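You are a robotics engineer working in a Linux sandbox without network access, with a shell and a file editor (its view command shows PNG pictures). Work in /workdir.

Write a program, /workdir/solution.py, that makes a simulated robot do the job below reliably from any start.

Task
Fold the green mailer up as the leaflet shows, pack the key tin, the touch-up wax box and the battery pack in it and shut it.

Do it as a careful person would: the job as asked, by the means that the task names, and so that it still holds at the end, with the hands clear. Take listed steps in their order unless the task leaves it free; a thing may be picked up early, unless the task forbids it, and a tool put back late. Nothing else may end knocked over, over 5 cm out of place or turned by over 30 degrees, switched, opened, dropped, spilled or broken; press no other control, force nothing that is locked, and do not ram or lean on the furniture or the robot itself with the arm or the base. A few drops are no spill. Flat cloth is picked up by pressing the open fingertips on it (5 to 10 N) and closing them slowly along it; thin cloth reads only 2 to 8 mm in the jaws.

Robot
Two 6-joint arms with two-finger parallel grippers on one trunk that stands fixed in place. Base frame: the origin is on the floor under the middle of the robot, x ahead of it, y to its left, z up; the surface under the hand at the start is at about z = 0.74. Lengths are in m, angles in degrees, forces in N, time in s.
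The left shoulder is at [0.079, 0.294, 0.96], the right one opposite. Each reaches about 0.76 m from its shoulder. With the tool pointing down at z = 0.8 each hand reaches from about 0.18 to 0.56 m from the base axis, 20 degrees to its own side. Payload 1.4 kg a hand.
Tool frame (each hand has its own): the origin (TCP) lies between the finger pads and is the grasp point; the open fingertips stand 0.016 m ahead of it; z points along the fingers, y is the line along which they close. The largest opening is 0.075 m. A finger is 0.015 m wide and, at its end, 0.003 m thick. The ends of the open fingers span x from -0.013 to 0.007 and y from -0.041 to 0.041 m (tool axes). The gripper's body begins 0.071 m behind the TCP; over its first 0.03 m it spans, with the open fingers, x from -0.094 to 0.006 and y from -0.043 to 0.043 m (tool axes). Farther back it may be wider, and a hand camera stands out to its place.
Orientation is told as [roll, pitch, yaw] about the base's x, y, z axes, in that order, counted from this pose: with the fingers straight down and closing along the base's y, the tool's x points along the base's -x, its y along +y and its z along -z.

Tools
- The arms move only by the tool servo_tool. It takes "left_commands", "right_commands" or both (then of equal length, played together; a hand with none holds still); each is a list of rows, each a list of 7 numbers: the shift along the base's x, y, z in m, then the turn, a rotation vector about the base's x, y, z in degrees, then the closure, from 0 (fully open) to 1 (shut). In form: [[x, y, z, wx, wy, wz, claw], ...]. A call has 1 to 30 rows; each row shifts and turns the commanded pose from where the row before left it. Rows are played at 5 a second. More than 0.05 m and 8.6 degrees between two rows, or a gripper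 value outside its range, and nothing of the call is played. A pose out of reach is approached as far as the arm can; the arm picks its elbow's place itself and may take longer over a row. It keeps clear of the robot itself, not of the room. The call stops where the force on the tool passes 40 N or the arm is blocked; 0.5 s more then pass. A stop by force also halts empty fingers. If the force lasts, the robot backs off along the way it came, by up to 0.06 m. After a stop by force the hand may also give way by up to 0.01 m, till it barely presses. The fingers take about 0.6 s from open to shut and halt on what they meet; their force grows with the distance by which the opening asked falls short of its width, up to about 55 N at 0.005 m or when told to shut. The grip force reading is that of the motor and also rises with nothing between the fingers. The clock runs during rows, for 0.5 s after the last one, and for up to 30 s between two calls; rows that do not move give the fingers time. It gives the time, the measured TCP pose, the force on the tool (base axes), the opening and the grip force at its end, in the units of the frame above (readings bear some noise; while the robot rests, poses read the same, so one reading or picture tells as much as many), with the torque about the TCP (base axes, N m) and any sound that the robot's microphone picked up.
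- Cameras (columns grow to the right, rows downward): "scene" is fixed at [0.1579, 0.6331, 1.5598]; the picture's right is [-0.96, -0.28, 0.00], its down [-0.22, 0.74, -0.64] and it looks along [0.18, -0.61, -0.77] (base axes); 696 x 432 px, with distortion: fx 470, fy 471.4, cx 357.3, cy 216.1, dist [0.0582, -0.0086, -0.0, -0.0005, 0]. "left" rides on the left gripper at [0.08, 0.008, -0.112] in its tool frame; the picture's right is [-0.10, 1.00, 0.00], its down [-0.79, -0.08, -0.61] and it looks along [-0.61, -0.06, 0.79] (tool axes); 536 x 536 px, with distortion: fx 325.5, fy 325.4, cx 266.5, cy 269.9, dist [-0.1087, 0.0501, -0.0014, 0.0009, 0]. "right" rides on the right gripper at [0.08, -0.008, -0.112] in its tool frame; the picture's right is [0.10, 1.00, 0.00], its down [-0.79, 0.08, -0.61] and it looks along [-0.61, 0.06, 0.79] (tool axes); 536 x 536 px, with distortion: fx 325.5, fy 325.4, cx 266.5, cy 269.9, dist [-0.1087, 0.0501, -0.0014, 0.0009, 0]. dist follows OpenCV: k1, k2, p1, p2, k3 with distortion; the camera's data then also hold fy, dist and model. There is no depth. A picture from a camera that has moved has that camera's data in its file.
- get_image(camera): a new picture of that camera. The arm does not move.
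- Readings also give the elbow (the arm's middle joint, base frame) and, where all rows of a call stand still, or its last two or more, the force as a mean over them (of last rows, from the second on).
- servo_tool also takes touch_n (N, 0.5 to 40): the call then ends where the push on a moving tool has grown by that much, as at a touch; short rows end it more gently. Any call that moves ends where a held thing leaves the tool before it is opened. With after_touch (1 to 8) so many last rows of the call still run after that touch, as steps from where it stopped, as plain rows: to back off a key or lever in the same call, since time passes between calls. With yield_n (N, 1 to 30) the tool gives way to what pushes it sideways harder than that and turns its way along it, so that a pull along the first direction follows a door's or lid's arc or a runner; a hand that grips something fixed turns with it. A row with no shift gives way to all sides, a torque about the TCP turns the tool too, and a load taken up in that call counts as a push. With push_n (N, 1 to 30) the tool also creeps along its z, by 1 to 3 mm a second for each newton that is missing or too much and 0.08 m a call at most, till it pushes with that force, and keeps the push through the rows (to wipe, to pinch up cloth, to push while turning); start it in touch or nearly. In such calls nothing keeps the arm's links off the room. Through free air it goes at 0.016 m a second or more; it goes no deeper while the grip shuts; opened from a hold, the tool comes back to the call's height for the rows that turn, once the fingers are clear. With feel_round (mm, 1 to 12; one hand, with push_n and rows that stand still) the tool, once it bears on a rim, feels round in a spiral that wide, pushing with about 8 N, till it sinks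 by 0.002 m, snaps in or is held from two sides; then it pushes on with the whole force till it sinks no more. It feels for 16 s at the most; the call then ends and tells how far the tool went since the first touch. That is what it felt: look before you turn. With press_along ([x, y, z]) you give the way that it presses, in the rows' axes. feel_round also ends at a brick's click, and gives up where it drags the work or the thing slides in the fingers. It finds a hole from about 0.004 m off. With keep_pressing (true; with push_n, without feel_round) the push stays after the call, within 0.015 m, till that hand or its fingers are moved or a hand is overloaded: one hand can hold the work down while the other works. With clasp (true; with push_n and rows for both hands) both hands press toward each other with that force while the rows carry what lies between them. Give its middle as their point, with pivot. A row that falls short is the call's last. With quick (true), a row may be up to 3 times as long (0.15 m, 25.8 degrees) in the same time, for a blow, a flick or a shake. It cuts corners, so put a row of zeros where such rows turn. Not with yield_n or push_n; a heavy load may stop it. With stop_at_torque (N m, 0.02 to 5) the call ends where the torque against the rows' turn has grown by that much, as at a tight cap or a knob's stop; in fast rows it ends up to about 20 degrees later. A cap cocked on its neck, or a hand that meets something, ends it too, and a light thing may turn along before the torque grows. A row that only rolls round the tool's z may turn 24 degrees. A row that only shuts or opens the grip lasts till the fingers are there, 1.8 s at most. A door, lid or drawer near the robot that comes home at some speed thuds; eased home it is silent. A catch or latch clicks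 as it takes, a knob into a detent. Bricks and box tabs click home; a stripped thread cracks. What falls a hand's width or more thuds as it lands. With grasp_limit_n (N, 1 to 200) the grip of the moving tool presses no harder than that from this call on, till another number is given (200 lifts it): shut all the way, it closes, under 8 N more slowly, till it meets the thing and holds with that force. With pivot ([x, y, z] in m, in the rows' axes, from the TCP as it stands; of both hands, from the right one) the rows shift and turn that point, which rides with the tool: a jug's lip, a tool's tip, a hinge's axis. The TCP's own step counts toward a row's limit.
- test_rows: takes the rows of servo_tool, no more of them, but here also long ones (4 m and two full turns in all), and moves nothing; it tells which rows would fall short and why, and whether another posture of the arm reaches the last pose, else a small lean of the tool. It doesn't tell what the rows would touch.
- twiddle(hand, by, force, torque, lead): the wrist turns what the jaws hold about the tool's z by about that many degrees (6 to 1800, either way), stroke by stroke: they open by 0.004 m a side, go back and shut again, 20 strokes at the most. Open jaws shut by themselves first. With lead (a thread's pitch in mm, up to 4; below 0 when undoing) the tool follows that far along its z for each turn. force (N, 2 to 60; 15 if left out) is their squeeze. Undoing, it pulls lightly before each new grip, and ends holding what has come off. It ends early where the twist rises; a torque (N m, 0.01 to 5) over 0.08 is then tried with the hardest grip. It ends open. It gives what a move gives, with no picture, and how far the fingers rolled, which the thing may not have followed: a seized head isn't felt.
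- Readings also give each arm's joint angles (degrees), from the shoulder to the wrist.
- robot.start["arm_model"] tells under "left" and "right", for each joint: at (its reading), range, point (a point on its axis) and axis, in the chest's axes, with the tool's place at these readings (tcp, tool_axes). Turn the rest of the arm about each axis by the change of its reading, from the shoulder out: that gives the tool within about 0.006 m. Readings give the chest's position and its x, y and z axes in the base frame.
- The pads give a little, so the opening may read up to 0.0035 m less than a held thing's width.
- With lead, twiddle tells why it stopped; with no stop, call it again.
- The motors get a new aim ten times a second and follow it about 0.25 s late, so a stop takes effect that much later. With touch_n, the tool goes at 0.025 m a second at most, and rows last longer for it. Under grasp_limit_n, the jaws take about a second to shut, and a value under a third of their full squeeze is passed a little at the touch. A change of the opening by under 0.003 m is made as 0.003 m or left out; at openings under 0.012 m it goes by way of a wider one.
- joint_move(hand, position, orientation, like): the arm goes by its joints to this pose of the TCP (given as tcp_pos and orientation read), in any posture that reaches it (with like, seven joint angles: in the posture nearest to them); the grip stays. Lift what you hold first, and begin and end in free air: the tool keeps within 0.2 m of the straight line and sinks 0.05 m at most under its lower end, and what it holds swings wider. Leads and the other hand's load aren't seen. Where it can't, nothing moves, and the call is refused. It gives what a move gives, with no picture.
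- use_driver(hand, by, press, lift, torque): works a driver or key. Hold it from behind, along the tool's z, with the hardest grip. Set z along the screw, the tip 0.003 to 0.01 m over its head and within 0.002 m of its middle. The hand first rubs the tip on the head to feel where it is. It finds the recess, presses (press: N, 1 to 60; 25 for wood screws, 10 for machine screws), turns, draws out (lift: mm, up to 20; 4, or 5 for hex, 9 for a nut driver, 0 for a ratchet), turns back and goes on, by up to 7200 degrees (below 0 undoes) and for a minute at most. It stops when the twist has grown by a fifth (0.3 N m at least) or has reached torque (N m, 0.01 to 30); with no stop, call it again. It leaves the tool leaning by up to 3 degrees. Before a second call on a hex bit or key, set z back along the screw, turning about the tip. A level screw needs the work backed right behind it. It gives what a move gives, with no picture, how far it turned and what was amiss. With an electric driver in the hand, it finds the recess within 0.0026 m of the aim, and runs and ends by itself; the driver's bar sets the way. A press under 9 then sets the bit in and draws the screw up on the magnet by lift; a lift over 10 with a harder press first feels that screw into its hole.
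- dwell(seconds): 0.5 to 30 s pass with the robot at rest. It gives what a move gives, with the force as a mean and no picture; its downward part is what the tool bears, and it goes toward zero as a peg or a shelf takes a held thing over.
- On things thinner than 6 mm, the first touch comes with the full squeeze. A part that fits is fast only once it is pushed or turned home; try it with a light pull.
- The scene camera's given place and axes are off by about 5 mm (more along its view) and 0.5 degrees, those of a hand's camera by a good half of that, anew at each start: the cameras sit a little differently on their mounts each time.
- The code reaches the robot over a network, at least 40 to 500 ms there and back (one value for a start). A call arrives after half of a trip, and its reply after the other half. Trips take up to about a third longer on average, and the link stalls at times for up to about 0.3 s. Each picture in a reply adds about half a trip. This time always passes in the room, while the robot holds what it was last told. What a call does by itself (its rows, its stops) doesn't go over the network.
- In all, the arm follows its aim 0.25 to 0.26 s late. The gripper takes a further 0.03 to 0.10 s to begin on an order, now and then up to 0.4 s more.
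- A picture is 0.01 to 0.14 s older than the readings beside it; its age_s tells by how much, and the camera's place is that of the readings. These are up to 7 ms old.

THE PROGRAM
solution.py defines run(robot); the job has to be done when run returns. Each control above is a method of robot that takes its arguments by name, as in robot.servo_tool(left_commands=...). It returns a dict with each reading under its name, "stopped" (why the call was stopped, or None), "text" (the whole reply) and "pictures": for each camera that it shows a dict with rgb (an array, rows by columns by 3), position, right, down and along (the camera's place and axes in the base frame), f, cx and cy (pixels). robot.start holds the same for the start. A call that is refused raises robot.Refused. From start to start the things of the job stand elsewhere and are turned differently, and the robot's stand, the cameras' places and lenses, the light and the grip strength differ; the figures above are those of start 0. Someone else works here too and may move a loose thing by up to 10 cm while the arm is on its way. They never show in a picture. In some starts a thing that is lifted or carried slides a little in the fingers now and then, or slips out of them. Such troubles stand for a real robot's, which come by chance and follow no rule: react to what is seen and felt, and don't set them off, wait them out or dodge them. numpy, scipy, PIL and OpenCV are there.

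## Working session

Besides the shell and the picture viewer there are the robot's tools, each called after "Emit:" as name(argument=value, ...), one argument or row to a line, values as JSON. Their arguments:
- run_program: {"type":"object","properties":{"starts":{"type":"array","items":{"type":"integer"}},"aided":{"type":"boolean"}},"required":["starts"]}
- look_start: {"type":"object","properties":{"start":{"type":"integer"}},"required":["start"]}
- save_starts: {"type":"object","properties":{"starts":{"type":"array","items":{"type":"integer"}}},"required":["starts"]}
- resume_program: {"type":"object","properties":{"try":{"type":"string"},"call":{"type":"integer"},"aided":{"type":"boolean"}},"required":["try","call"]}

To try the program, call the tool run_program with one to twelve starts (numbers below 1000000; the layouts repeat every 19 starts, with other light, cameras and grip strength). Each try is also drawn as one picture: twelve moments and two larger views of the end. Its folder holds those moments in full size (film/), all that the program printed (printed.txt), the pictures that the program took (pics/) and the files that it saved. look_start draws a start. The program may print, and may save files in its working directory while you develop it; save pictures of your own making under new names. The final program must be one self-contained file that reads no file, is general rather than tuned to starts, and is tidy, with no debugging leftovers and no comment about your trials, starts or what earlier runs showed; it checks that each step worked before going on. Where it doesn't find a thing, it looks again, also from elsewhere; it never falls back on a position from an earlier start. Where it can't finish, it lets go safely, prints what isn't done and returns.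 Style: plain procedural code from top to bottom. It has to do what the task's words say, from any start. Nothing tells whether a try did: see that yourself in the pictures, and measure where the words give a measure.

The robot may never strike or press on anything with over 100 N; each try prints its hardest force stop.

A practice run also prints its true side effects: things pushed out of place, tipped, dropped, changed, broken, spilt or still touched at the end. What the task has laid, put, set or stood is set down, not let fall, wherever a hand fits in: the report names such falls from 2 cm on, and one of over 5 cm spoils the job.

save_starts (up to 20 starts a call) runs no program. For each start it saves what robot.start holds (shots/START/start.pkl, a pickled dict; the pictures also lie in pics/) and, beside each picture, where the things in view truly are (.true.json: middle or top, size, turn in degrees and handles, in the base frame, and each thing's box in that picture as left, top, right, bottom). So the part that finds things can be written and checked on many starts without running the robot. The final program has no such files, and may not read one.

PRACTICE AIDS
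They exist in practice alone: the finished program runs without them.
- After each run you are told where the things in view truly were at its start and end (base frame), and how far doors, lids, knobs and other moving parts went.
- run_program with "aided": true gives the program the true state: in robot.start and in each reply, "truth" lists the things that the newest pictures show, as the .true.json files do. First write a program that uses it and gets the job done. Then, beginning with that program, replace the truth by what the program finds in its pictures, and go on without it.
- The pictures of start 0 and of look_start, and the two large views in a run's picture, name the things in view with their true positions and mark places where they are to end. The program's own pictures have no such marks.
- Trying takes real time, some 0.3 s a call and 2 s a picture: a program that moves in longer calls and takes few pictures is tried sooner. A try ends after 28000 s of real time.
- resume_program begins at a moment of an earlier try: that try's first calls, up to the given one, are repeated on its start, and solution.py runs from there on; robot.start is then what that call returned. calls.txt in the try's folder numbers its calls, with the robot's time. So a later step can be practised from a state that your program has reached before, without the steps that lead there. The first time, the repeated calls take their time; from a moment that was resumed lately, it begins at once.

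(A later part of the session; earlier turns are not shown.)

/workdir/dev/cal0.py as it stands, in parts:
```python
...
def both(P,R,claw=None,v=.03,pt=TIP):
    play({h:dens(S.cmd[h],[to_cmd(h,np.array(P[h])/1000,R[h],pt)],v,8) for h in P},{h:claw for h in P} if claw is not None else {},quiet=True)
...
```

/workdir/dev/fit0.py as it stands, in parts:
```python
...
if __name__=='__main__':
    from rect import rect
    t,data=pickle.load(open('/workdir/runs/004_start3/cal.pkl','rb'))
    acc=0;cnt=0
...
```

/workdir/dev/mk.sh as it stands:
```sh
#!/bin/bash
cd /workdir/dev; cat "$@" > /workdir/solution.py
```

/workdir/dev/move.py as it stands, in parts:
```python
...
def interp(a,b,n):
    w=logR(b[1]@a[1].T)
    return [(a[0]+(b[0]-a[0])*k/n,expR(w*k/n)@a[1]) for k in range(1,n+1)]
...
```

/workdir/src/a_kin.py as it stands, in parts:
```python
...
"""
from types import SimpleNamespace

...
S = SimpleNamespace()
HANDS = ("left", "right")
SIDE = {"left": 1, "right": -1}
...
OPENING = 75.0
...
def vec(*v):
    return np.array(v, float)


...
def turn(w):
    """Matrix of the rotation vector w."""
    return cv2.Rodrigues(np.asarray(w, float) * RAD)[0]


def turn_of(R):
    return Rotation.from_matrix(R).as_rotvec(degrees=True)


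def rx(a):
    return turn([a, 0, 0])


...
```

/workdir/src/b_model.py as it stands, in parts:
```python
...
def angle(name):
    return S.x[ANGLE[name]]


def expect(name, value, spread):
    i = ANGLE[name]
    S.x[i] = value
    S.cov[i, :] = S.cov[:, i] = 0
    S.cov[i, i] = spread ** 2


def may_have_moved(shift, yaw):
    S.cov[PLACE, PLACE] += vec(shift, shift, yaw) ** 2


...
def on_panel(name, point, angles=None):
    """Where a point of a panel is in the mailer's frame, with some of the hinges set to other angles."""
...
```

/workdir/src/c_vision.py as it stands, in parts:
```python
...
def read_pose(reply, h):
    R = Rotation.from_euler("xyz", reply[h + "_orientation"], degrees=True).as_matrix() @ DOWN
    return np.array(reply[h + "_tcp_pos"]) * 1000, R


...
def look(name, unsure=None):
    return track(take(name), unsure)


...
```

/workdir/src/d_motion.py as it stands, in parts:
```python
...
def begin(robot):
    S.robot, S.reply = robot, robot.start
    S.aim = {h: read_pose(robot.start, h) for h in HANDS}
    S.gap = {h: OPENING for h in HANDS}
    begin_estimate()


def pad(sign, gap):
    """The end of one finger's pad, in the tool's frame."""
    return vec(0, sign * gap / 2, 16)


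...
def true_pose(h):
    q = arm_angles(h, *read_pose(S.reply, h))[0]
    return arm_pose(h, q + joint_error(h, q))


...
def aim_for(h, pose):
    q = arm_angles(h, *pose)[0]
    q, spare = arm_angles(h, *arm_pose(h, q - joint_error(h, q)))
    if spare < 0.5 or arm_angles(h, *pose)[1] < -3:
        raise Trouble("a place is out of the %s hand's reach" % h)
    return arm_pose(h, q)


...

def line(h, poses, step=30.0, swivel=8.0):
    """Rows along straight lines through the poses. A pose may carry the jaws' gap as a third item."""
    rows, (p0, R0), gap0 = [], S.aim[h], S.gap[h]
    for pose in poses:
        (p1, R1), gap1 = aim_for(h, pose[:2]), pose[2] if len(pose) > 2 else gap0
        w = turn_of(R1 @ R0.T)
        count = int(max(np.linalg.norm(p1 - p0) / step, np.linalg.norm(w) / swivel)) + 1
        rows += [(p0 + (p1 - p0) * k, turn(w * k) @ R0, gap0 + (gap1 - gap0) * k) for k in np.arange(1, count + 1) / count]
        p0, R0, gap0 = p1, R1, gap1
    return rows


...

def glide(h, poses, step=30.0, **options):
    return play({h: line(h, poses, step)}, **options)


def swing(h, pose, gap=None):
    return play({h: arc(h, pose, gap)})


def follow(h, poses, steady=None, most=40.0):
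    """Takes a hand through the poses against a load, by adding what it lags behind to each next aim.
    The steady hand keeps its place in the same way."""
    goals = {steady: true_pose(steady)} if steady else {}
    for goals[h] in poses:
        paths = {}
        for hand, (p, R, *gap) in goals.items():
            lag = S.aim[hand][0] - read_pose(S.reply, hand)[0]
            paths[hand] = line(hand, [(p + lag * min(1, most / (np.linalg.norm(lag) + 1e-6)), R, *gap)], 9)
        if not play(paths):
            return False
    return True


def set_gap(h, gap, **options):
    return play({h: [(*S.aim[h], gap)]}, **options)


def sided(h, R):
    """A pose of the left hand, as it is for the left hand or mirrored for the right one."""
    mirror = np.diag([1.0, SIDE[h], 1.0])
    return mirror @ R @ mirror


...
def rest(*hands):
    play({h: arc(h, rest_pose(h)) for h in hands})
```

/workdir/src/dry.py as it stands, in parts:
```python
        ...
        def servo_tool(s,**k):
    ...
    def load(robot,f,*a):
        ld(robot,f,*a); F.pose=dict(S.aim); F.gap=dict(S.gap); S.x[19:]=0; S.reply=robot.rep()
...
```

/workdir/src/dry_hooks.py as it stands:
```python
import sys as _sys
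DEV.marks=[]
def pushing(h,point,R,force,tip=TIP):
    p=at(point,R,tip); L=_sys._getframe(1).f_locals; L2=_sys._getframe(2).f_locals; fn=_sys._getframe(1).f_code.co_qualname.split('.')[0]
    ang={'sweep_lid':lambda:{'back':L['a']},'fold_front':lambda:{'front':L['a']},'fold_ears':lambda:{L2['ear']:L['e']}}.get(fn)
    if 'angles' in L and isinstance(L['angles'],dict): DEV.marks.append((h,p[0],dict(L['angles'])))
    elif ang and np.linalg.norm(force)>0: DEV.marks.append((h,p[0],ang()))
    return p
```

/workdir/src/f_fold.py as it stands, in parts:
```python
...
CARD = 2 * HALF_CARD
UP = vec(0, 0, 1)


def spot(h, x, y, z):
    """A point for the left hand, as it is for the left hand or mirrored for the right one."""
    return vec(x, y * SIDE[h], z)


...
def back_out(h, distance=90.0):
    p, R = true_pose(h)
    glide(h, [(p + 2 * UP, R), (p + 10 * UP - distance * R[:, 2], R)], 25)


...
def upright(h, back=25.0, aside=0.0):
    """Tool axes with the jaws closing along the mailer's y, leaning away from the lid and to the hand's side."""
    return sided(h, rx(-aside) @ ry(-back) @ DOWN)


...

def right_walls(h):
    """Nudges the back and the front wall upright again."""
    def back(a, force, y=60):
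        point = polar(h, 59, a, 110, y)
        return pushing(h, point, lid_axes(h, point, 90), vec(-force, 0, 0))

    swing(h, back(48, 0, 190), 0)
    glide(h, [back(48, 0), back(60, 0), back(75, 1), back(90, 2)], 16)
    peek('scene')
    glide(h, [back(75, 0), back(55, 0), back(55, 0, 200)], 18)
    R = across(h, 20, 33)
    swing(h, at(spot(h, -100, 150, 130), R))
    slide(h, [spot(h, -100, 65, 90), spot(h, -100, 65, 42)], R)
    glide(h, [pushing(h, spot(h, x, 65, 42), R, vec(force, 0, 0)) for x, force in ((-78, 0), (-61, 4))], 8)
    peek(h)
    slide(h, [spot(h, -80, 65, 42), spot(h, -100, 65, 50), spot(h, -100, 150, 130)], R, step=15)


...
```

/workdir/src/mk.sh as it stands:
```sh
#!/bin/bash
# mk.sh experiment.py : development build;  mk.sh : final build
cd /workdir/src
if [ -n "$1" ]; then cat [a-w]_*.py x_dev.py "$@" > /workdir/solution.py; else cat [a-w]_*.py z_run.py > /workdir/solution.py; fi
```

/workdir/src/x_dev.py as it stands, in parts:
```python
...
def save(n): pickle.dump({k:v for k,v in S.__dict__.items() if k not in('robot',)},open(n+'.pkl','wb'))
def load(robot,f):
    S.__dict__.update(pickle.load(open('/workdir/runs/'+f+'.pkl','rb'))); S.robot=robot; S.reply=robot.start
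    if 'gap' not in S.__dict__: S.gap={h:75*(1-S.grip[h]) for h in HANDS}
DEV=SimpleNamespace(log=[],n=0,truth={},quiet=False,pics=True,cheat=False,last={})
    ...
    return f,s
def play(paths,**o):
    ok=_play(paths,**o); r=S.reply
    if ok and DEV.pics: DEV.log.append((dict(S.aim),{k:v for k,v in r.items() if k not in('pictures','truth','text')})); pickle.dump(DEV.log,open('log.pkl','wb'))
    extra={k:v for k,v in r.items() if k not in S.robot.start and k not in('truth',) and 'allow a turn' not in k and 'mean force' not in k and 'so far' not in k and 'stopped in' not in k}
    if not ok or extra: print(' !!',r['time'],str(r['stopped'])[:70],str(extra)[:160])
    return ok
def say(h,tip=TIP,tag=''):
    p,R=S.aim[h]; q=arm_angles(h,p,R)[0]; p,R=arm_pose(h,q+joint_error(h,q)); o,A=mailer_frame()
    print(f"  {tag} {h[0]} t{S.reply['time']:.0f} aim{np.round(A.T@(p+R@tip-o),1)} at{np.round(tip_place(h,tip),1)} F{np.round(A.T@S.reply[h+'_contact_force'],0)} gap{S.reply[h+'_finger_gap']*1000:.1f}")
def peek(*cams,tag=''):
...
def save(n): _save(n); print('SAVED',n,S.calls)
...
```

```bash
cd /workdir/src; python3 - <<'E'
s=open('f_fold.py').read()
a=s.index('def right_walls')
s=s[:a]+'''def press_ear(h, wall):
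    """Grips an ear and presses it down, which stands its wall upright."""
    s, ear = 1 if wall == "back" else -1, "%s %s ear" % (h, wall)

    def pose(slope, force, e=86, back=0.0):
        R = upright(h, 29 + s * (slope - 70) / 2, 4)
        return pushing(h, on_panel(ear, spot(h, s * 88, 139, 0), {wall: slope, ear: e}) - back * R[:, 2], R, -UP * force)

    start = angle(wall)
    glide(h, [(*pose(start, 0, 78, 55), 36), pose(start, 0, 78, 25), pose(start, 0, 80)], 20)
    set_gap(h, 0, grasp_limit_n=30)
    say(h); peek(h)
    glide(h, [pose(a, force) for a, force in zip(np.linspace(start, 92, 5), (0, 3, 6, 9, 11))], 8)
    say(h); peek(h)


def let_go(h, gap=36.0, distance=50.0):
    p, R = true_pose(h)
    glide(h, [(p, R), (p, R, gap), (p, R), (p - distance * R[:, 2], R)], 25)


def roll_pose(h, y, z, roll, gap, inward=0.0, up=0.0):
    return (*pushing(h, spot(h, 0, y, z), upright(h, 22, roll), spot(h, 0, -inward, up), pad(-SIDE[h], gap)), gap)


def raise_side(h):
    """Raises a side wall and turns its inner half loosely over the ears."""
    swing(h, roll_pose(h, 242, 70, 45, 0)[:2], 0)
    glide(h, [roll_pose(h, 240, 12, 45, 0), roll_pose(h, 190, 9, 45, 0)], 15)
    glide(h, [roll_pose(h, *row) for row in (
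        (178, 11, 45, 0, 1, 0), (170, 30, 45, 0, 1, 1), (157, 51, 42, 0, 1, 1), (143, 67, 40, 20, 1, 1),
        (112, 86, 40, 60), (85, 98, 40, 75), (61, 99, 39, 75), (55, 84, 31, 62), (53, 66, 16, 54), (53, 58, 8, 50))], 8)


def lock_side(h):
    for row in ((55, 48, 0, 46), (62, 35, 0, 39), (76, 24, 0, 25), (86, 18, 0, 15)):
        ok = glide(h, [roll_pose(h, *row)], 4); say(h); peek(h)
        if not ok or S.reply[h+'_contact_force'][2]>24: return
    save('r3')
    set_gap(h, 0, grasp_limit_n=200)
    say(h); peek(h); save('r4')
'''
open('f_fold.py','w').write(s)
E
cat > e7.py <<'E'
def run(robot):
    load(robot,'046_start3/r1',183); DEV.cheat=True; DEV.quiet=True
    h='right'; o='left'
    expect('back',70,2); expect('front',77,2)
    glide(h,[roll_pose(h,*r) for r in((55, 84, 31, 62), (53, 66, 16, 54), (53, 58, 8, 50))],8); say(h); peek(h)
    back_out(o,100); peek(h)
    press_ear(o,'front'); let_go(o); peek(h,o)
    press_ear(o,'back'); peek(h); save('r2')
    lock_side(h)
E
./mk.sh e7.py; python3 dry.py 3 -c
```

```text
3 dry ok 21 15
```

```bash
cd /workdir/src; python3 - <<'E'
s=open('f_fold.py').read()
s=s.replace('''        R = upright(h, 29 + s * (slope - 70) / 2, 4)
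        return pushing(h, on_panel(ear, spot(h, s * 88, 139, 0), {wall: slope, ear: e}) - back * R[:, 2], R, -UP * force)''','''        R, angles = upright(h, 29 + s * (slope - 70) / 2, 4), {wall: slope, ear: e}
        return pushing(h, on_panel(ear, spot(h, s * 88, 139, 0), angles) - back * R[:, 2], R, -UP * force)''')
open('f_fold.py','w').write(s)
E
./mk.sh e7.py; python3 dry.py 3 -c
```

```text
3 dry ok 21 15
   >lock_side[ok = glide(h, [roll_pose(h, *row)]] r.body/lid:-1 r.body/flap:-1 r.body/Rwin:-1 r.wrist/flap:1
   >lock_side[set_gap(h, 0, grasp_limit_n=200)] r.body/lid:0 r.body/Rwin:0 r.wrist/flap:2
```

Emit:
resume_program(
  try="046_start3",
  call=183,
  aided=true,
)

```text
start 3: the program ran to its end; ended at 347 s after 26 calls; force stops 0; side effects: kit box left back ear is still touched; kit box right side is still touched; kit box right inner is still touched; kit box left front ear is still touched; picture: runs/047_start3/film.png
truly, at the start (base frame, m): green mailer middle [0.325, -0.006, 0.741], turned -79.0 degrees; key tin middle [0.537, 0.262, 0.748], turned -125.0 degrees; green mailer inside top [0.329, -0.005, 0.743], turned -79.0 degrees; touch-up wax box middle [0.478, -0.2, 0.748], turned 99.0 degrees; battery pack middle [0.559, -0.153, 0.749], turned -157.0 degrees; green mailer left back ear middle [0.39, 0.13, 0.741], turned to 0.0 degrees (shut 90.0, open 0.0); green mailer left wall top middle [0.294, 0.156, 0.741], turned to 0.0 degrees (shut 90.0, open 0.0); green mailer left inner wall middle [0.287, 0.19, 0.741], turned to 0.0 degrees (shut 90.0, open 0.0); green mailer left outer wall middle [0.3, 0.122, 0.741], turned to -0.0 degrees (shut 90.0, open 0.0); green mailer left lid wing middle [0.481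, 0.136, 0.741], turned to 0.0 degrees (shut 90.0, open 0.0); green mailer left front ear middle [0.215, 0.096, 0.741], turned to -0.0 degrees (shut 90.0, open 0.0); green mailer back wall middle [0.414, 0.011, 0.741], turned to -0.0 degrees (shut 90.0, open 0.0); green mailer lid middle [0.501, 0.028, 0.741], turned to -0.0 degrees (shut 90.0, open 0.0); green mailer front wall middle [0.236, -0.023, 0.741], turned to 0.0 degrees (shut 90.0, open 0.0); green mailer tuck flap middle [0.585, 0.044, 0.741], turned to -0.0 degrees (shut 90.0, open 0.0); green mailer right back ear middle [0.435, -0.108, 0.741], turned to 0.0 degrees (shut 90.0, open 0.0)
truly, at the end (base frame, m): green mailer middle [0.371, 0.025, 0.742], turned -84.0 degrees; key tin middle [0.537, 0.262, 0.748], turned -125.0 degrees; touch-up wax box middle [0.478, -0.2, 0.748], turned 98.0 degrees; battery pack middle [0.559, -0.153, 0.749], turned -157.0 degrees; green mailer right inner wall middle [0.381, -0.063, 0.778], turned to 124.7 degrees (shut 90.0, open 0.0); green mailer right outer wall middle [0.382, -0.072, 0.773], turned to 90.4 degrees (shut 90.0, open 0.0); green mailer right front ear middle [0.345, -0.073, 0.775], turned to 89.9 degrees (shut 90.0, open 0.0); green mailer right wall top middle [0.381, -0.069, 0.807], turned to 47.8 degrees (shut 90.0, open 0.0); green mailer left back ear middle [0.395, 0.125, 0.773], turned to 86.8 degrees (shut 90.0, open 0.0); green mailer right back ear middle [0.416, -0.065, 0.774], turned to 90.0 degrees (shut 90.0, open 0.0); green mailer left front ear middle [0.323, 0.123, 0.774], turned to 74.1 degrees (shut 90.0, open 0.0); green mailer left outer wall middle [0.357, 0.154, 0.742], turned to 0.3 degrees (shut 90.0, open 0.0); green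 mailer left wall top middle [0.353, 0.189, 0.742], turned to 0.1 degrees (shut 90.0, open 0.0); green mailer left lid wing middle [0.423, 0.142, 0.863], turned to 1.7 degrees (shut 90.0, open 0.0); green mailer front wall middle [0.309, 0.018, 0.773], turned to 83.6 degrees (shut 90.0, open 0.0); green mailer left inner wall middle [0.349, 0.223, 0.742], turned to 0.1 degrees (shut 90.0, open 0.0)
truly, parts that move: green mailer left back ear turns from 90 (shut) to 0 (open) degrees: 0 at the start, 0 to 87.3 on the way, 86.8 at the end; green mailer left wall top turns from 90 (shut) to 0 (open) degrees: 0 at the start, 0 to 0.1 on the way, 0.1 at the end; green mailer left inner wall turns from 90 (shut) to 0 (open) degrees: 0 at the start, 0 to 0.1 on the way, 0.1 at the end; green mailer left outer wall turns from 90 (shut) to 0 (open) degrees: -0 at the start, -0 to 0.3 on the way, 0.3 at the end; green mailer left lid wing turns from 90 (shut) to 0 (open) degrees: 0 at the start, 0 to 1.8 on the way, 1.7 at the end; green mailer left front ear turns from 90 (shut) to 0 (open) degrees: -0 at the start, -0 to 89.8 on the way, 74.1 at the end; green mailer back wall turns from 90 (shut) to 0 (open) degrees: -0 at the start, -0 to 92.4 on the way, 70.5 at the end; green mailer lid turns from 90 (shut) to 0 (open) degrees: -0 at the start, -0 to 1.2 on the way, 1 at the end
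   r t319 aim[ -0.  -77.8  54.5] at[  2.4 -75.9  58.7] F[-5. -3.  2.] gap49.9
  TRUE  back=70 front=77 Lbe=72 Lfe=75 Rbe=91 Rfe=90 Rinn=94 Rout=90 Rtop=13 x=369 y=21 yaw=7
  TRUE  
   l t326 aim[-23.4 102.7  39.4] at[-24.  103.2  38.7] F[ 1. -2.  4.] gap2.8
  TRUE  Lfe=89 Rbe=88 Rfe=88 Rinn=102 Rout=86 Rtop=10 x=367 y=26 yaw=5
   l t328 aim[-24.4 106.5  21.9] at[-14.5 102.6  27.1] F[-2. -1. 17.] gap2.5
  TRUE  front=92
  TRUE  front=83 Lfe=75
   l t335 aim[ 28.3 102.7  43.4] at[ 30.1 103.4  44.2] F[-5.  2.  0.] gap2.2
  TRUE  Lbe=87 Lwin=2 x=369
   l t338 aim[ -5.1 110.2  14.4] at[ 16.2 103.5  30.5] F[-3.  2. 23.] gap2.5
  TRUE  
  TRUE  
SAVED r2 201
   r t340 aim[ -0. -78.  48.] at[  3.4 -76.2  52.2] F[-2. -3.  3.] gap47.1
  TRUE  Rinn=115 Rout=84
   r t342 aim[ -0.  -81.5  35. ] at[  4.3 -77.1  39.1] F[-3. -1.  3.] gap38.1
  TRUE  Rbe=89 Rinn=129 Rout=89
   r t345 aim[ -0.  -88.5  24. ] at[  4.2 -80.6  28.9] F[-0.  2.  4.] gap24.8
  TRUE  Rfe=90 Rinn=132 Rout=90 Rtop=25
 !! 346.8 stopped in row 2 (right hand): the held thing left the tool; the comma {}
   r t347 aim[  6.  -84.2  25.3] at[  6.  -84.2  25.3] F[-0.  1.  1.] gap16.1
  TRUE  Rinn=124 Rtop=47 x=371
```

```bash
cd /workdir/src; cat > e7.py <<'E'
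def run(robot):
    load(robot,'047_start3/r2',209); DEV.cheat=True; DEV.quiet=True
    h='right'; o='left'
    S.aim[h]=read_pose(S.reply,h); S.gap[h]=16
    set_gap(h, 0, grasp_limit_n=200); print(S.reply['text'][-420:])
    say(h); peek(h,'scene'); save('r4')
    let_go(o,36,80); peek(h)
    let_go(h,44,80); peek(h); rest(*HANDS); peek('scene',tag='set'); look('scene'); save('r5')
E
./mk.sh e7.py; python3 dry.py 3 -c; tail -3 ../runs/047_start3/calls.txt
```

```text
3 dry ok 8 5
   >let_go[glide(h, [(p, R), (p, R, gap), (p,] l.cam/plate:2
207 345.2 s get_image
208 346.8 s servo_tool
209 347.1 s get_image
```

Emit:
resume_program(
  try="047_start3",
  call=209,
  aided=true,
)

```text
start 3: the program ran to its end; ended at 358 s after 10 calls; force stops 0; side effects: none; picture: runs/048_start3/film.png
truly, at the start (base frame, m): green mailer middle [0.325, -0.006, 0.741], turned -79.0 degrees; key tin middle [0.537, 0.262, 0.748], turned -125.0 degrees; green mailer inside top [0.329, -0.005, 0.743], turned -79.0 degrees; touch-up wax box middle [0.478, -0.2, 0.748], turned 99.0 degrees; battery pack middle [0.559, -0.153, 0.749], turned -157.0 degrees; green mailer left back ear middle [0.39, 0.13, 0.741], turned to 0.0 degrees (shut 90.0, open 0.0); green mailer left wall top middle [0.294, 0.156, 0.741], turned to 0.0 degrees (shut 90.0, open 0.0); green mailer left inner wall middle [0.287, 0.19, 0.741], turned to 0.0 degrees (shut 90.0, open 0.0); green mailer left outer wall middle [0.3, 0.122, 0.741], turned to -0.0 degrees (shut 90.0, open 0.0); green mailer left lid wing middle [0.481, 0.136, 0.741], turned to 0.0 degrees (shut 90.0, open 0.0); green mailer left front ear middle [0.215, 0.096, 0.741], turned to -0.0 degrees (shut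 90.0, open 0.0); green mailer back wall middle [0.414, 0.011, 0.741], turned to -0.0 degrees (shut 90.0, open 0.0); green mailer lid middle [0.501, 0.028, 0.741], turned to -0.0 degrees (shut 90.0, open 0.0); green mailer front wall middle [0.236, -0.023, 0.741], turned to 0.0 degrees (shut 90.0, open 0.0); green mailer tuck flap middle [0.585, 0.044, 0.741], turned to -0.0 degrees (shut 90.0, open 0.0); green mailer right back ear middle [0.435, -0.108, 0.741], turned to 0.0 degrees (shut 90.0, open 0.0)
truly, at the end (base frame, m): green mailer middle [0.355, 0.025, 0.741], turned -89.0 degrees; key tin middle [0.537, 0.262, 0.748], turned -125.0 degrees; green mailer inside top [0.359, 0.025, 0.743], turned -89.0 degrees; touch-up wax box middle [0.478, -0.2, 0.748], turned 98.0 degrees; green mailer left inner wall middle [0.351, 0.224, 0.743], turned to 0.3 degrees (shut 90.0, open 0.0); green mailer left lid wing middle [0.437, 0.137, 0.86], turned to 1.7 degrees (shut 90.0, open 0.0); green mailer left wall top middle [0.352, 0.19, 0.742], turned to 0.5 degrees (shut 90.0, open 0.0); green mailer right wall top middle [0.358, -0.114, 0.794], turned to 31.0 degrees (shut 90.0, open 0.0); green mailer right inner wall middle [0.357, -0.085, 0.809], turned to 75.7 degrees (shut 90.0, open 0.0); green mailer left front ear middle [0.314, 0.127, 0.775], turned to 72.0 degrees (shut 90.0, open 0.0); green mailer left outer wall middle [0.352, 0.155, 0.742], turned to 0.5 degrees (shut 90.0, open 0.0); green mailer right lid wing middle [0.441, -0.084, 0.86], turned to 1.4 degrees (shut 90.0, open 0.0); green mailer left back ear middle [0.394, 0.128, 0.776], turned to 72.4 degrees (shut 90.0, open 0.0); green mailer right outer wall middle [0.357, -0.093, 0.766],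 turned to 50.8 degrees (shut 90.0, open 0.0); green mailer right front ear middle [0.319, -0.075, 0.775], turned to 79.6 degrees (shut 90.0, open 0.0); green mailer right back ear middle [0.397, -0.075, 0.776], turned to 77.1 degrees (shut 90.0, open 0.0)
truly, parts that move: green mailer left back ear turns from 90 (shut) to 0 (open) degrees: 0 at the start, 0 to 87.3 on the way, 72.4 at the end; green mailer left wall top turns from 90 (shut) to 0 (open) degrees: 0 at the start, 0 to 0.5 on the way, 0.5 at the end; green mailer left inner wall turns from 90 (shut) to 0 (open) degrees: 0 at the start, 0 to 0.3 on the way, 0.3 at the end; green mailer left outer wall turns from 90 (shut) to 0 (open) degrees: -0 at the start, -0 to 0.5 on the way, 0.5 at the end; green mailer left lid wing turns from 90 (shut) to 0 (open) degrees: 0 at the start, 0 to 1.7 on the way, 1.7 at the end; green mailer left front ear turns from 90 (shut) to 0 (open) degrees: -0 at the start, -0 to 89.8 on the way, 72 at the end; green mailer back wall turns from 90 (shut) to 0 (open) degrees: -0 at the start, -0 to 86.8 on the way, 86.8 at the end; green mailer lid turns from 90 (shut) to 0 (open) degrees: -0 at the start, -0 to 1 on the way, 0.6 at the end
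ht_contact_force: [-0.9, 3.2, 0.6]
right_mean force: [0.36, 1.45, 1.33]
right_ft_torque: [-0.68, 0.04, 0.0]
right_finger_gap: 0.0081
right_grasp_force: 57.8
right_joint angles: [38.4, 28.6, 0.0, 118.4, 10.1, 101.1, 31.2]
right_elbow: [0.175, -0.209, 1.1919]
right joints allow a turn about the tool's z of: [80.0, -70.0]
chest position: [-0.0, 0.0, 0.9599]
chest axes: [[1.0, 0.0, 0.0], [0.0, 1.0, 0.0], [0.0, 0.0, 1.0]]
   r t348 aim[  5.6 -84.4  25.4] at[  5.4 -87.4  24.9] F[-1.  3.  1.] gap8.1
  TRUE  front=84 Lbe=87 Lfe=74 Lwin=2 Rbe=90 Rfe=90 Rinn=123 Rout=90 Rtop=57 x=371 y=25 yaw=6
SAVED r4 212
  TRUE  back=87 Lbe=73 Lfe=72 x=374
  TRUE  front=81 Rbe=77 Rfe=80 Rinn=76 Rout=51 Rtop=31 x=355 yaw=1
  TRUE set 
SAVED r5 219
```

```bash
cd /workdir; ls runs/047_start3/pics | grep png | tail -14 | tr '\n' ' '; ls runs/048_start3/pics | grep png | tr '\n' ' '; python3 - <<'E'
import cv2,glob,numpy as np
f=sorted(glob.glob('runs/048_start3/pics/*right.png'))[0]; g=sorted(glob.glob('runs/047_start3/pics/*left.png'))
ims=[cv2.imread(x)[::-1,::-1] for x in (f,g[-1])]+[cv2.resize(cv2.imread(sorted(glob.glob('runs/048_start3/pics/*scene.png'))[-1])[100:368,200:468],(536,536),interpolation=cv2.INTER_CUBIC)]
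cv2.imwrite('v/a.png',(255*(np.hstack(ims)/255)**.65).astype(np.uint8))
E
```

```text
228_right.png 230_right.png 232_right.png 236_left.png 238_left.png 240_right.png 241_left.png 244_left.png 246_left.png 247_right.png 249_right.png 251_right.png 254_right.png 256_right.png 257_right.png 259_right.png 260_scene.png 262_right.png 264_right.png 266_scene.png 267_scene.png 
```

View /workdir/v/a.png

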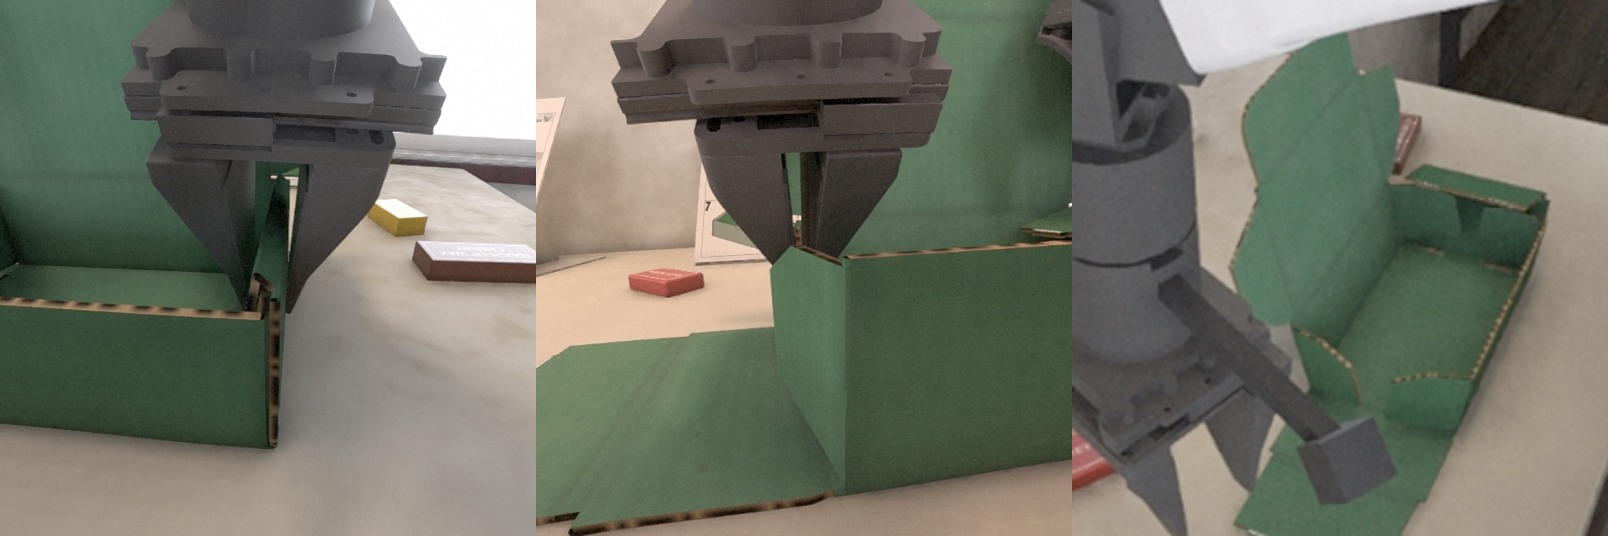

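```bash
cd /workdir/src; python3 - <<'E'
s=open('f_fold.py').read()
s=s.replace("pushing(h, spot(h, 0, y, z), upright(h, 22, roll), spot(h, 0, -inward, up)","pushing(h, spot(h, 24, y, z), upright(h, 42, roll), spot(h, 0, -inward, up)")
a=s.index('def lock_side')
s=s[:a]+'''def lock_side(h):
    """Pinches the two halves of a side wall together and presses their ridge down with the gripper's palm."""
    glide(h, [roll_pose(h, *row) for row in ((55, 48, 0, 46), (62, 36, 0, 39), (76, 29, 0, 25), (84, 28, 0, 17))], 5)
    say(h); peek(h)
    set_gap(h, 0, grasp_limit_n=7)
    say(h); peek(h); save('r3')
    R = upright(h, 42)
    for force in (0, 10, 18, 26, 34, 42):
        glide(h, [pushing(h, spot(h, -31, 95.5, 67), R, -UP * force, PALM)], 6)
        say(h, PALM); peek(h)
        if 'click' in S.reply['text']: break
'''
s=s.replace("UP = vec(0, 0, 1)\n","UP = vec(0, 0, 1)\nPALM = vec(6, 0, -60)\n")
open('f_fold.py','w').write(s)
s=open('d_motion.py').read()
a=s.index('def play'); b=s.index('def glide')
s=s[:a]+'''def steps(start, end, step=45.0, swivel=8.0):
    """Rows along the straight line between two poses with their gaps."""
    (p0, R0, gap0), (p1, R1, gap1) = start, end
    w = turn_of(R1 @ R0.T)
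    count = int(max(np.linalg.norm(p1 - p0) / step, np.linalg.norm(w) / swivel)) + 1
    return [(p0 + (p1 - p0) * k, turn(w * k) @ R0, gap0 + (gap1 - gap0) * k) for k in np.arange(1, count + 1) / count]


def play(paths, **options):
    """Plays rows for one hand or both. Tells whether all of them were played. Card that slips between the
    jaws stops a call like a lost thing; unless a thing is carried, the rows then go on."""
    while any(paths.values()):
        count, commands = min(30, max(len(rows) for rows in paths.values())), {}
        for h, rows in paths.items():
            commands[h + "_commands"] = []
            for p1, R1, gap in (rows + [rows[-1]] * count)[:count]:
                p0, R0 = S.aim[h]
                row = [*(p1 - p0) / 1000, *turn_of(R1 @ R0.T), np.clip(1 - gap / OPENING, 0, 1)]
                commands[h + "_commands"].append([float(value) for value in row])
                S.aim[h], S.gap[h] = (p1, R1), gap
        S.reply = S.robot.servo_tool(**commands, **options)
        stop = S.reply["stopped"] or ""
        S.sounds += [str(value) for key, value in S.reply.items() if "sound" in key]
        if stop or any("out of reach" in key for key in S.reply):
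            for h in paths:
                S.aim[h] = read_pose(S.reply, h)
            if "left the tool" not in stop or S.carried:
                return False
            row = re.search(r"row (\\d+)", stop)
            done = int(row.group(1)) - 1 if row else count - 1
            paths = {h: rows[min(done, len(rows) - 1):] for h, rows in paths.items()}
            paths = {h: steps((*S.aim[h], rows[0][2]), rows[0]) + rows[1:] for h, rows in paths.items()}
        elif all(len(rows) <= count for rows in paths.values()):
            break
        else:
            paths = {h: rows[min(count, len(rows) - 1):] for h, rows in paths.items()}
    return True


'''+s[b:]
s=s.replace('''    rows, (p0, R0), gap0 = [], S.aim[h], S.gap[h]
    for pose in poses:
        (p1, R1), gap1 = aim_for(h, pose[:2]), pose[2] if len(pose) > 2 else gap0
        w = turn_of(R1 @ R0.T)
        count = int(max(np.linalg.norm(p1 - p0) / step, np.linalg.norm(w) / swivel)) + 1
        rows += [(p0 + (p1 - p0) * k, turn(w * k) @ R0, gap0 + (gap1 - gap0) * k) for k in np.arange(1, count + 1) / count]
        p0, R0, gap0 = p1, R1, gap1
    return rows
''','''    rows = [(*S.aim[h], S.gap[h])]
    for pose in poses:
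        rows += steps(rows[-1], (*aim_for(h, pose[:2]), pose[2] if len(pose) > 2 else rows[-1][2]), step)
    return rows[1:]
''').replace("def line(h, poses, step=30.0, swivel=8.0):","def line(h, poses, step=30.0):")
s=s.replace("    S.gap = {h: OPENING for h in HANDS}\n","    S.gap = {h: OPENING for h in HANDS}\n    S.sounds, S.carried = [], None\n")
a=s.index('def follow'); b=s.index('def set_gap'); s=s[:a]+s[b:]
open('d_motion.py','w').write(s)
s=open('a_kin.py').read().replace("from types import","import re\nfrom types import"); open('a_kin.py','w').write(s)
s=open('x_dev.py').read().replace("    if 'gap' not in S.__dict__:","    S.sounds=[]; S.__dict__.setdefault('carried',None)\n    if 'gap' not in S.__dict__:"); open('x_dev.py','w').write(s)
E
cat > e7.py <<'E'
def run(robot):
    load(robot,'046_start3/w',179); DEV.cheat=True; DEV.quiet=True
    h='right'; o='left'
    raise_side(h); say(h); peek(h,tag='set')
    back_out(o,100)
    press_ear(o,'front'); let_go(o); peek(h,o)
    press_ear(o,'back'); peek(h); save('r2')
    lock_side(h); save('r4')
E
./mk.sh e7.py; python3 dry.py 3 -c
```

```text
3 dry ok 34 20
   >raise_side[glide(h, [roll_pose(h, 240, 12, 45] r.cam/table:11 r.body/table:20
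   >raise_side[glide(h, [roll_pose(h, *row) for r] r.body/table:21 r.cam/table:12
   >back_out[glide(h, [(p + 2 * UP, R), (p + 10] l.wrist~r.wrist:21
```

```bash
cd /workdir/src; python3 - <<'E'
s=open('f_fold.py').read()
s=s.replace('''    return (*pushing(h, spot(h, 24, y, z), upright(h, 42, roll), spot(h, 0, -inward, up), pad(-SIDE[h], gap)), gap)''','''    R = upright(h, np.interp(y, (100, 180), (42, 24)), roll)
    return (*pushing(h, spot(h, 24, y, z), R, spot(h, 0, -inward, up), pad(-SIDE[h], gap)), gap)''')
s=s.replace('''    set_gap(h, 0, grasp_limit_n=30)
    say(h); peek(h)
''','''    set_gap(h, 0, grasp_limit_n=30)
''')
open('f_fold.py','w').write(s)
E
./mk.sh e7.py; python3 dry.py 3 -c
```

```text
3 dry ok 33 20
   >back_out[glide(h, [(p + 2 * UP, R), (p + 10] l.wrist~r.wrist:21
```

Emit:
resume_program(
  try="046_start3",
  call=179,
  aided=true,
)

```text
start 3: the program ran to its end; ended at 351 s after 33 calls; force stops 0; side effects: kit box left back ear is still touched; kit box right side is still touched; kit box right inner is still touched; kit box left front ear is still touched; kit box right roll is still touched; picture: runs/049_start3/film.png
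truly, at the start (base frame, m): green mailer middle [0.325, -0.006, 0.741], turned -79.0 degrees; key tin middle [0.537, 0.262, 0.748], turned -125.0 degrees; green mailer inside top [0.329, -0.005, 0.743], turned -79.0 degrees; touch-up wax box middle [0.478, -0.2, 0.748], turned 99.0 degrees; battery pack middle [0.559, -0.153, 0.749], turned -157.0 degrees; green mailer left back ear middle [0.39, 0.13, 0.741], turned to 0.0 degrees (shut 90.0, open 0.0); green mailer left wall top middle [0.294, 0.156, 0.741], turned to 0.0 degrees (shut 90.0, open 0.0); green mailer left inner wall middle [0.287, 0.19, 0.741], turned to 0.0 degrees (shut 90.0, open 0.0); green mailer left outer wall middle [0.3, 0.122, 0.741], turned to -0.0 degrees (shut 90.0, open 0.0); green mailer left lid wing middle [0.481, 0.136, 0.741], turned to 0.0 degrees (shut 90.0, open 0.0); green mailer left front ear middle [0.215, 0.096, 0.741], turned to -0.0 degrees (shut 90.0, open 0.0); green mailer back wall middle [0.414, 0.011, 0.741], turned to -0.0 degrees (shut 90.0, open 0.0); green mailer lid middle [0.501, 0.028, 0.741], turned to -0.0 degrees (shut 90.0, open 0.0); green mailer front wall middle [0.236, -0.023, 0.741], turned to 0.0 degrees (shut 90.0, open 0.0); green mailer tuck flap middle [0.585, 0.044, 0.741], turned to -0.0 degrees (shut 90.0, open 0.0); green mailer right back ear middle [0.435, -0.108, 0.741], turned to 0.0 degrees (shut 90.0, open 0.0)
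truly, at the end (base frame, m): green mailer middle [0.374, 0.022, 0.741], turned -81.0 degrees; key tin middle [0.537, 0.262, 0.748], turned -125.0 degrees; touch-up wax box middle [0.478, -0.2, 0.748], turned 98.0 degrees; battery pack middle [0.559, -0.153, 0.749], turned -157.0 degrees; green mailer right outer wall middle [0.389, -0.075, 0.773], turned to 90.1 degrees (shut 90.0, open 0.0); green mailer right inner wall middle [0.388, -0.069, 0.776], turned to 113.9 degrees (shut 90.0, open 0.0); green mailer right back ear middle [0.422, -0.067, 0.773], turned to 89.6 degrees (shut 90.0, open 0.0); green mailer left back ear middle [0.392, 0.124, 0.773], turned to 83.8 degrees (shut 90.0, open 0.0); green mailer right wall top middle [0.388, -0.072, 0.806], turned to 65.9 degrees (shut 90.0, open 0.0); green mailer left front ear middle [0.321, 0.117, 0.774], turned to 73.2 degrees (shut 90.0, open 0.0); green mailer right front ear middle [0.353, -0.078, 0.774], turned to 89.7 degrees (shut 90.0, open 0.0); green mailer left outer wall middle [0.353, 0.15, 0.742], turned to 0.8 degrees (shut 90.0, open 0.0); green mailer left wall top middle [0.348, 0.185, 0.742], turned to 0.1 degrees (shut 90.0, open 0.0); green mailer left lid wing middle [0.419, 0.14, 0.863], turned to 1.7 degrees (shut 90.0, open 0.0); green mailer left inner wall middle [0.343, 0.218, 0.743], turned to 0.1 degrees (shut 90.0, open 0.0); green mailer back wall middle [0.433, 0.031, 0.773], turned to 87.7 degrees (shut 90.0, open 0.0)
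truly, parts that move: green mailer left back ear turns from 90 (shut) to 0 (open) degrees: 0 at the start, 0 to 84.6 on the way, 83.8 at the end; green mailer left wall top turns from 90 (shut) to 0 (open) degrees: 0 at the start, 0 to 0.1 on the way, 0.1 at the end; green mailer left inner wall turns from 90 (shut) to 0 (open) degrees: 0 at the start, 0 to 0.1 on the way, 0.1 at the end; green mailer left outer wall turns from 90 (shut) to 0 (open) degrees: -0 at the start, -0 to 0.8 on the way, 0.8 at the end; green mailer left lid wing turns from 90 (shut) to 0 (open) degrees: 0 at the start, 0 to 1.8 on the way, 1.7 at the end; green mailer left front ear turns from 90 (shut) to 0 (open) degrees: -0 at the start, -0 to 87.4 on the way, 73.2 at the end; green mailer back wall turns from 90 (shut) to 0 (open) degrees: -0 at the start, -0 to 92.4 on the way, 87.7 at the end; green mailer lid turns from 90 (shut) to 0 (open) degrees: -0 at the start, -0 to 1.2 on the way, 1 at the end
   r t318 aim[ 24.  -77.8  54.5] at[ 29.2 -73.2  61.2] F[-3. -3.  3.] gap50.2
  TRUE set back=70 front=77 Lbe=72 Lfe=75 Rbe=89 Rfe=89 Rinn=93 Rout=89 Rtop=13 x=369 y=21 yaw=7
   l t326 aim[-24.4 106.5  21.9] at[-14.8 103.   26.9] F[-4.  1. 16.] gap2.5
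  TRUE  front=92 Lfe=87 Rinn=100 Rout=85 Rtop=11 x=362 y=23 yaw=2
  TRUE  front=84 Lfe=75
   l t336 aim[ -5.1 110.2  14.4] at[ 15.8 103.   29.6] F[-2.  3. 23.] gap2.5
  TRUE  back=88 Lbe=84 Lwin=2 Rinn=104 Rtop=10 x=373 yaw=9
  TRUE  
SAVED r2 196
   r t339 aim[ 24.  -92.5  28. ] at[ 29.2 -87.5  35.2] F[-2.  1.  8.] gap17.0
  TRUE  Lfe=74 Rinn=127 Rout=90 Rtop=39
   r t340 aim[ 24.  -92.5  28. ] at[ 29.3 -88.5  34.6] F[-2. -1.  3.] gap13.9
  TRUE  Rinn=126 Rtop=45
SAVED r3 200
   r t342 aim[-31.  -95.5  67. ] at[-24.6 -90.9  72.7] F[-2.  2.  8.] gap13.3
  TRUE  Rinn=124 Rtop=51
   r t344 aim[ -41.1 -101.5   58.9] at[-25.7 -92.   70.4] F[1. 1. 9.] gap9.9
  TRUE  Rinn=121 Rtop=58
   r t345 aim[ -49.4 -106.5   52.9] at[-27.7 -92.9  66.4] F[3. 3. 8.] gap9.9
  TRUE  Rtop=60
   r t347 aim[ -57.8 -111.5   47.3] at[-30.1 -94.7  64. ] F[ 2.  4. 14.] gap9.6
  TRUE  Rinn=118
   r t349 aim[ -66.3 -116.7   42.1] at[-30.9 -94.8  62.9] F[ 5.  6. 20.] gap9.6
  TRUE  Rinn=116 Rtop=64
   r t350 aim[ -74.9 -121.9   37.4] at[-32.4 -96.   60. ] F[ 3.  6. 22.] gap9.6
  TRUE  Rinn=114 Rtop=66
SAVED r4 212
```

```bash
cd /workdir/src; sed -i 's/^PALM = vec(6, 0, -60)/PALM = vec(6, 0, -71)/' f_fold.py; cat > e7.py <<'E'
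def run(robot):
    load(robot,'049_start3/r4',212); DEV.cheat=True; DEV.quiet=True
    h='right'; o='left'
    R = upright(h, 46)
    say(h,PALM)
    for force in (30,38,46,54,62):
        ok=glide(h, [pushing(h, spot(h, -39, 95.5, 67), R, -UP * force, PALM)], 6)
        say(h, PALM); peek(h)
        if 'click' in S.reply['text'] or not ok: break
    print([k for k in S.reply if 'sound' in k.lower()], S.reply['text'][:200])
    save('r5')
    let_go(h,30,40); peek(h)
E
./mk.sh e7.py; python3 dry.py 3 -c; tail -2 ../runs/049_start3/calls.txt
```

```text
3 dry ok 8 7
   >run[ok=glide(h, [pushing(h, spot(h, -3] r.body/front:-1 r.body/Rfe:-1 r.body/Rout:-1 r.body/Rtop:-1 r.body/Rinn:-1
   >let_go[glide(h, [(p, R), (p, R, gap), (p,] r.body/Rfe:3 r.body/Rout:4 r.body/Rtop:2 r.body/Rinn:-0
211 350.5 s servo_tool
212 350.7 s get_image
```

Emit:
resume_program(
  try="049_start3",
  call=212,
  aided=true,
)

```text
start 3: the program ran to its end; ended at 355 s after 4 calls; force stops 0; side effects: kit box left back ear is still touched; kit box left front ear is still touched; picture: runs/050_start3/film.png
truly, at the start (base frame, m): green mailer middle [0.325, -0.006, 0.741], turned -79.0 degrees; key tin middle [0.537, 0.262, 0.748], turned -125.0 degrees; green mailer inside top [0.329, -0.005, 0.743], turned -79.0 degrees; touch-up wax box middle [0.478, -0.2, 0.748], turned 99.0 degrees; battery pack middle [0.559, -0.153, 0.749], turned -157.0 degrees; green mailer left back ear middle [0.39, 0.13, 0.741], turned to 0.0 degrees (shut 90.0, open 0.0); green mailer left wall top middle [0.294, 0.156, 0.741], turned to 0.0 degrees (shut 90.0, open 0.0); green mailer left inner wall middle [0.287, 0.19, 0.741], turned to 0.0 degrees (shut 90.0, open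 0.0); green mailer left outer wall middle [0.3, 0.122, 0.741], turned to -0.0 degrees (shut 90.0, open 0.0); green mailer left lid wing middle [0.481, 0.136, 0.741], turned to 0.0 degrees (shut 90.0, open 0.0); green mailer left front ear middle [0.215, 0.096, 0.741], turned to -0.0 degrees (shut 90.0, open 0.0); green mailer back wall middle [0.414, 0.011, 0.741], turned to -0.0 degrees (shut 90.0, open 0.0); green mailer lid middle [0.501, 0.028, 0.741], turned to -0.0 degrees (shut 90.0, open 0.0); green mailer front wall middle [0.236, -0.023, 0.741], turned to 0.0 degrees (shut 90.0, open 0.0); green mailer tuck flap middle [0.585, 0.044, 0.741], turned to -0.0 degrees (shut 90.0, open 0.0); green mailer right back ear middle [0.435, -0.108, 0.741], turned to 0.0 degrees (shut 90.0, open 0.0)
truly, at the end (base frame, m): green mailer middle [0.375, 0.021, 0.743], turned -80.0 degrees; key tin middle [0.537, 0.262, 0.748], turned -125.0 degrees; touch-up wax box middle [0.478, -0.2, 0.748], turned 98.0 degrees; battery pack middle [0.559, -0.153, 0.749], turned -157.0 degrees; green mailer right front ear middle [0.355, -0.078, 0.776], turned to 89.6 degrees (shut 90.0, open 0.0); green mailer left back ear middle [0.392, 0.124, 0.773], turned to 83.6 degrees (shut 90.0, open 0.0); green mailer right outer wall middle [0.392, -0.076, 0.775], turned to 89.6 degrees (shut 90.0, open 0.0); green mailer right inner wall middle [0.39, -0.069, 0.776], turned to 96.5 degrees (shut 90.0, open 0.0); green mailer right wall top middle [0.391, -0.072, 0.807], turned to 82.8 degrees (shut 90.0, open 0.0); green mailer left front ear middle [0.321, 0.117, 0.774], turned to 72.7 degrees (shut 90.0, open 0.0); green mailer left outer wall middle [0.353, 0.149, 0.742], turned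 to 0.8 degrees (shut 90.0, open 0.0); green mailer right back ear middle [0.424, -0.067, 0.775], turned to 89.5 degrees (shut 90.0, open 0.0); green mailer left wall top middle [0.348, 0.184, 0.742], turned to 0.1 degrees (shut 90.0, open 0.0); green mailer left lid wing middle [0.419, 0.142, 0.862], turned to 1.7 degrees (shut 90.0, open 0.0); green mailer front wall middle [0.314, 0.011, 0.774], turned to 83.7 degrees (shut 90.0, open 0.0); green mailer left inner wall middle [0.342, 0.218, 0.742], turned to 0.1 degrees (shut 90.0, open 0.0)
truly, parts that move: green mailer left back ear turns from 90 (shut) to 0 (open) degrees: 0 at the start, 0 to 84.6 on the way, 83.6 at the end; green mailer left wall top turns from 90 (shut) to 0 (open) degrees: 0 at the start, 0 to 0.1 on the way, 0.1 at the end; green mailer left inner wall turns from 90 (shut) to 0 (open) degrees: 0 at the start, 0 to 0.1 on the way, 0.1 at the end; green mailer left outer wall turns from 90 (shut) to 0 (open) degrees: -0 at the start, -0 to 0.8 on the way, 0.8 at the end; green mailer left lid wing turns from 90 (shut) to 0 (open) degrees: 0 at the start, 0 to 1.8 on the way, 1.7 at the end; green mailer left front ear turns from 90 (shut) to 0 (open) degrees: -0 at the start, -0 to 87.4 on the way, 72.7 at the end; green mailer back wall turns from 90 (shut) to 0 (open) degrees: -0 at the start, -0 to 87.7 on the way, 87.7 at the end; green mailer lid turns from 90 (shut) to 0 (open) degrees: -0 at the start, -0 to 1.2 on the way, 1 at the end
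   r t351 aim[ -80.4 -121.    46.9] at[-40.1 -96.1  68.2] F[ 3.  6. 22.] gap9.6
 !! 352.4 None {'heard': 'click, click'}
   r t352 aim[ -68.3 -114.    44.9] at[-41.4 -95.1  65.1] F[-0. -0. 30.] gap10.2
  TRUE  back=88 Lbe=84 Lfe=73 Lwin=2 Rbe=90 Rfe=90 Rinn=98 Rout=90 Rtop=83 x=374 y=22 yaw=9
[] time: 352.4
left_tcp_pos: [0.3654, 0.1264, 0.7754]
left_orientation: [1.0, -38.7, 4.0]
left_contact_force: [-1.6, 1.1, 18.8]
left_ft_torque: [0.14, 0.25, -0.33]
left_finger_gap: 0.0025
left_grasp_forc
SAVED r5 214
  TRUE  front=84
```

```bash
cd /workdir/src; python3 - <<'E'
s=open('d_motion.py').read()
s=s.replace('''        S.sounds += [str(value) for key, value in S.reply.items() if "sound" in key]\n''','''        S.clicks += str(S.reply.get("heard")).count("click")\n''').replace("S.sounds, S.carried = [], None","S.clicks, S.carried = 0, None")
open('d_motion.py','w').write(s)
s=open('x_dev.py').read().replace("S.sounds=[];","S.clicks=0;"); open('x_dev.py','w').write(s)
s=open('f_fold.py').read()
a=s.index('def raise_side')
s=s[:a]+'''def raise_side(h):
    """Raises a side wall from under its outer crease and turns its inner half loosely over the ears."""
    glide(h, [roll_pose(h, *row) for row in (
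        (170, 30, 45, 0, 1, 1), (157, 51, 42, 0, 1, 1), (143, 67, 40, 20, 1, 1),
        (112, 86, 40, 60), (85, 98, 40, 75), (61, 99, 39, 75), (55, 84, 31, 62), (53, 66, 16, 54), (53, 58, 8, 50))], 8)


def reach_under(h, y):
    swing(h, roll_pose(h, 245, 70, 45, 0)[:2], 0)
    glide(h, [roll_pose(h, 243, 12, 45, 0), roll_pose(h, 190, 9, 45, 0), roll_pose(h, y, 11, 45, 0)], 14)


def lock_side(h):
    """Pinches the two halves of a side wall together and presses their ridge down with the gripper's palm,
    till the tabs click into their slots."""
    glide(h, [roll_pose(h, *row) for row in ((55, 48, 0, 46), (62, 36, 0, 39), (76, 29, 0, 25), (84, 26, 0, 17))], 5)
    say(h); peek(h)
    set_gap(h, 0, grasp_limit_n=7)
    say(h); peek(h)
    R, S.clicks = upright(h, 46), 0
    for force in (0, 14, 24, 31, 37, 43, 49):
        free = glide(h, [pushing(h, spot(h, -39, 95.5, 66), R, -UP * force, PALM)], 6)
        say(h, PALM); peek(h)
        if S.clicks or not free:
            break
    for name in ("outer", "top", "inner", "front ear", "back ear"):
        expect(h + " " + name, 90, 0.5)
    expect(h + " top", 83, 1)
    expect(h + " inner", 97, 1)
    may_have_moved(4, 2)


def side_grip(h, tilt=0.0, force=0.0, back=0.0):
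    """The hand's pose on a locked side wall, when the box is tilted about that wall's foot."""
    R, foot = upright(h, 28), spot(h, 0, 99.7, 0)
    lean = sided(h, rx(-tilt))
    return pushing(h, foot + lean @ (spot(h, 5, 95, 26) - back * R[:, 2] - foot), lean @ R, -UP * force)


def take_side(h):
    glide(h, [(*side_grip(h, back=55), 40), side_grip(h)], 20)
    set_gap(h, 0, grasp_limit_n=40)
'''
open('f_fold.py','w').write(s)
E
cat > e7.py <<'E'
def run(robot):
    load(robot,'050_start3/r5',214); DEV.cheat=True; DEV.quiet=False
    h='right'; o='left'
    let_go(o,36,70); let_go(h,36,45); rest(o); peek(h,'scene',tag='set'); may_have_moved(4,2); look('scene'); look(h); save('s0')
    take_side(h); say(h)
    glide(h,[side_grip(h,t) for t in (5,10,15,20)],10); say(h); peek('scene')
    reach_under(o,168); say(o)
    glide(h,[side_grip(h,t) for t in (15,10,5,0)]+[side_grip(h,0,12)],10); say(h); say(o); peek(o); save('s1')
    raise_side(o); say(o); peek(o); save('s2')
    lock_side(o); save('s3')
    let_go(o,36,70); let_go(h,36,70); rest(*HANDS); peek('scene',tag='set'); look('scene'); save('s4')
E
./mk.sh e7.py; python3 dry.py 3 -c
```

```text
3 dry ok 39 23
   >let_go[glide(h, [(p, R), (p, R, gap), (p,] l.cam/plate:0 r.body/front:5 r.body/Rinn:8 r.cam/plate:0 l.body/Lfe:2 l.body/Lout:2 l.body/Ltop:-0 l.body/Linn:3
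   >rest[play({h: arc(h, rest_pose(h)) for ] l.cam/plate:10
   >take_side[glide(h, [(*side_grip(h, back=55),] r.cam/plate:14
   >lock_side[free = glide(h, [pushing(h, spot(h] l.body/Lfe:3
```

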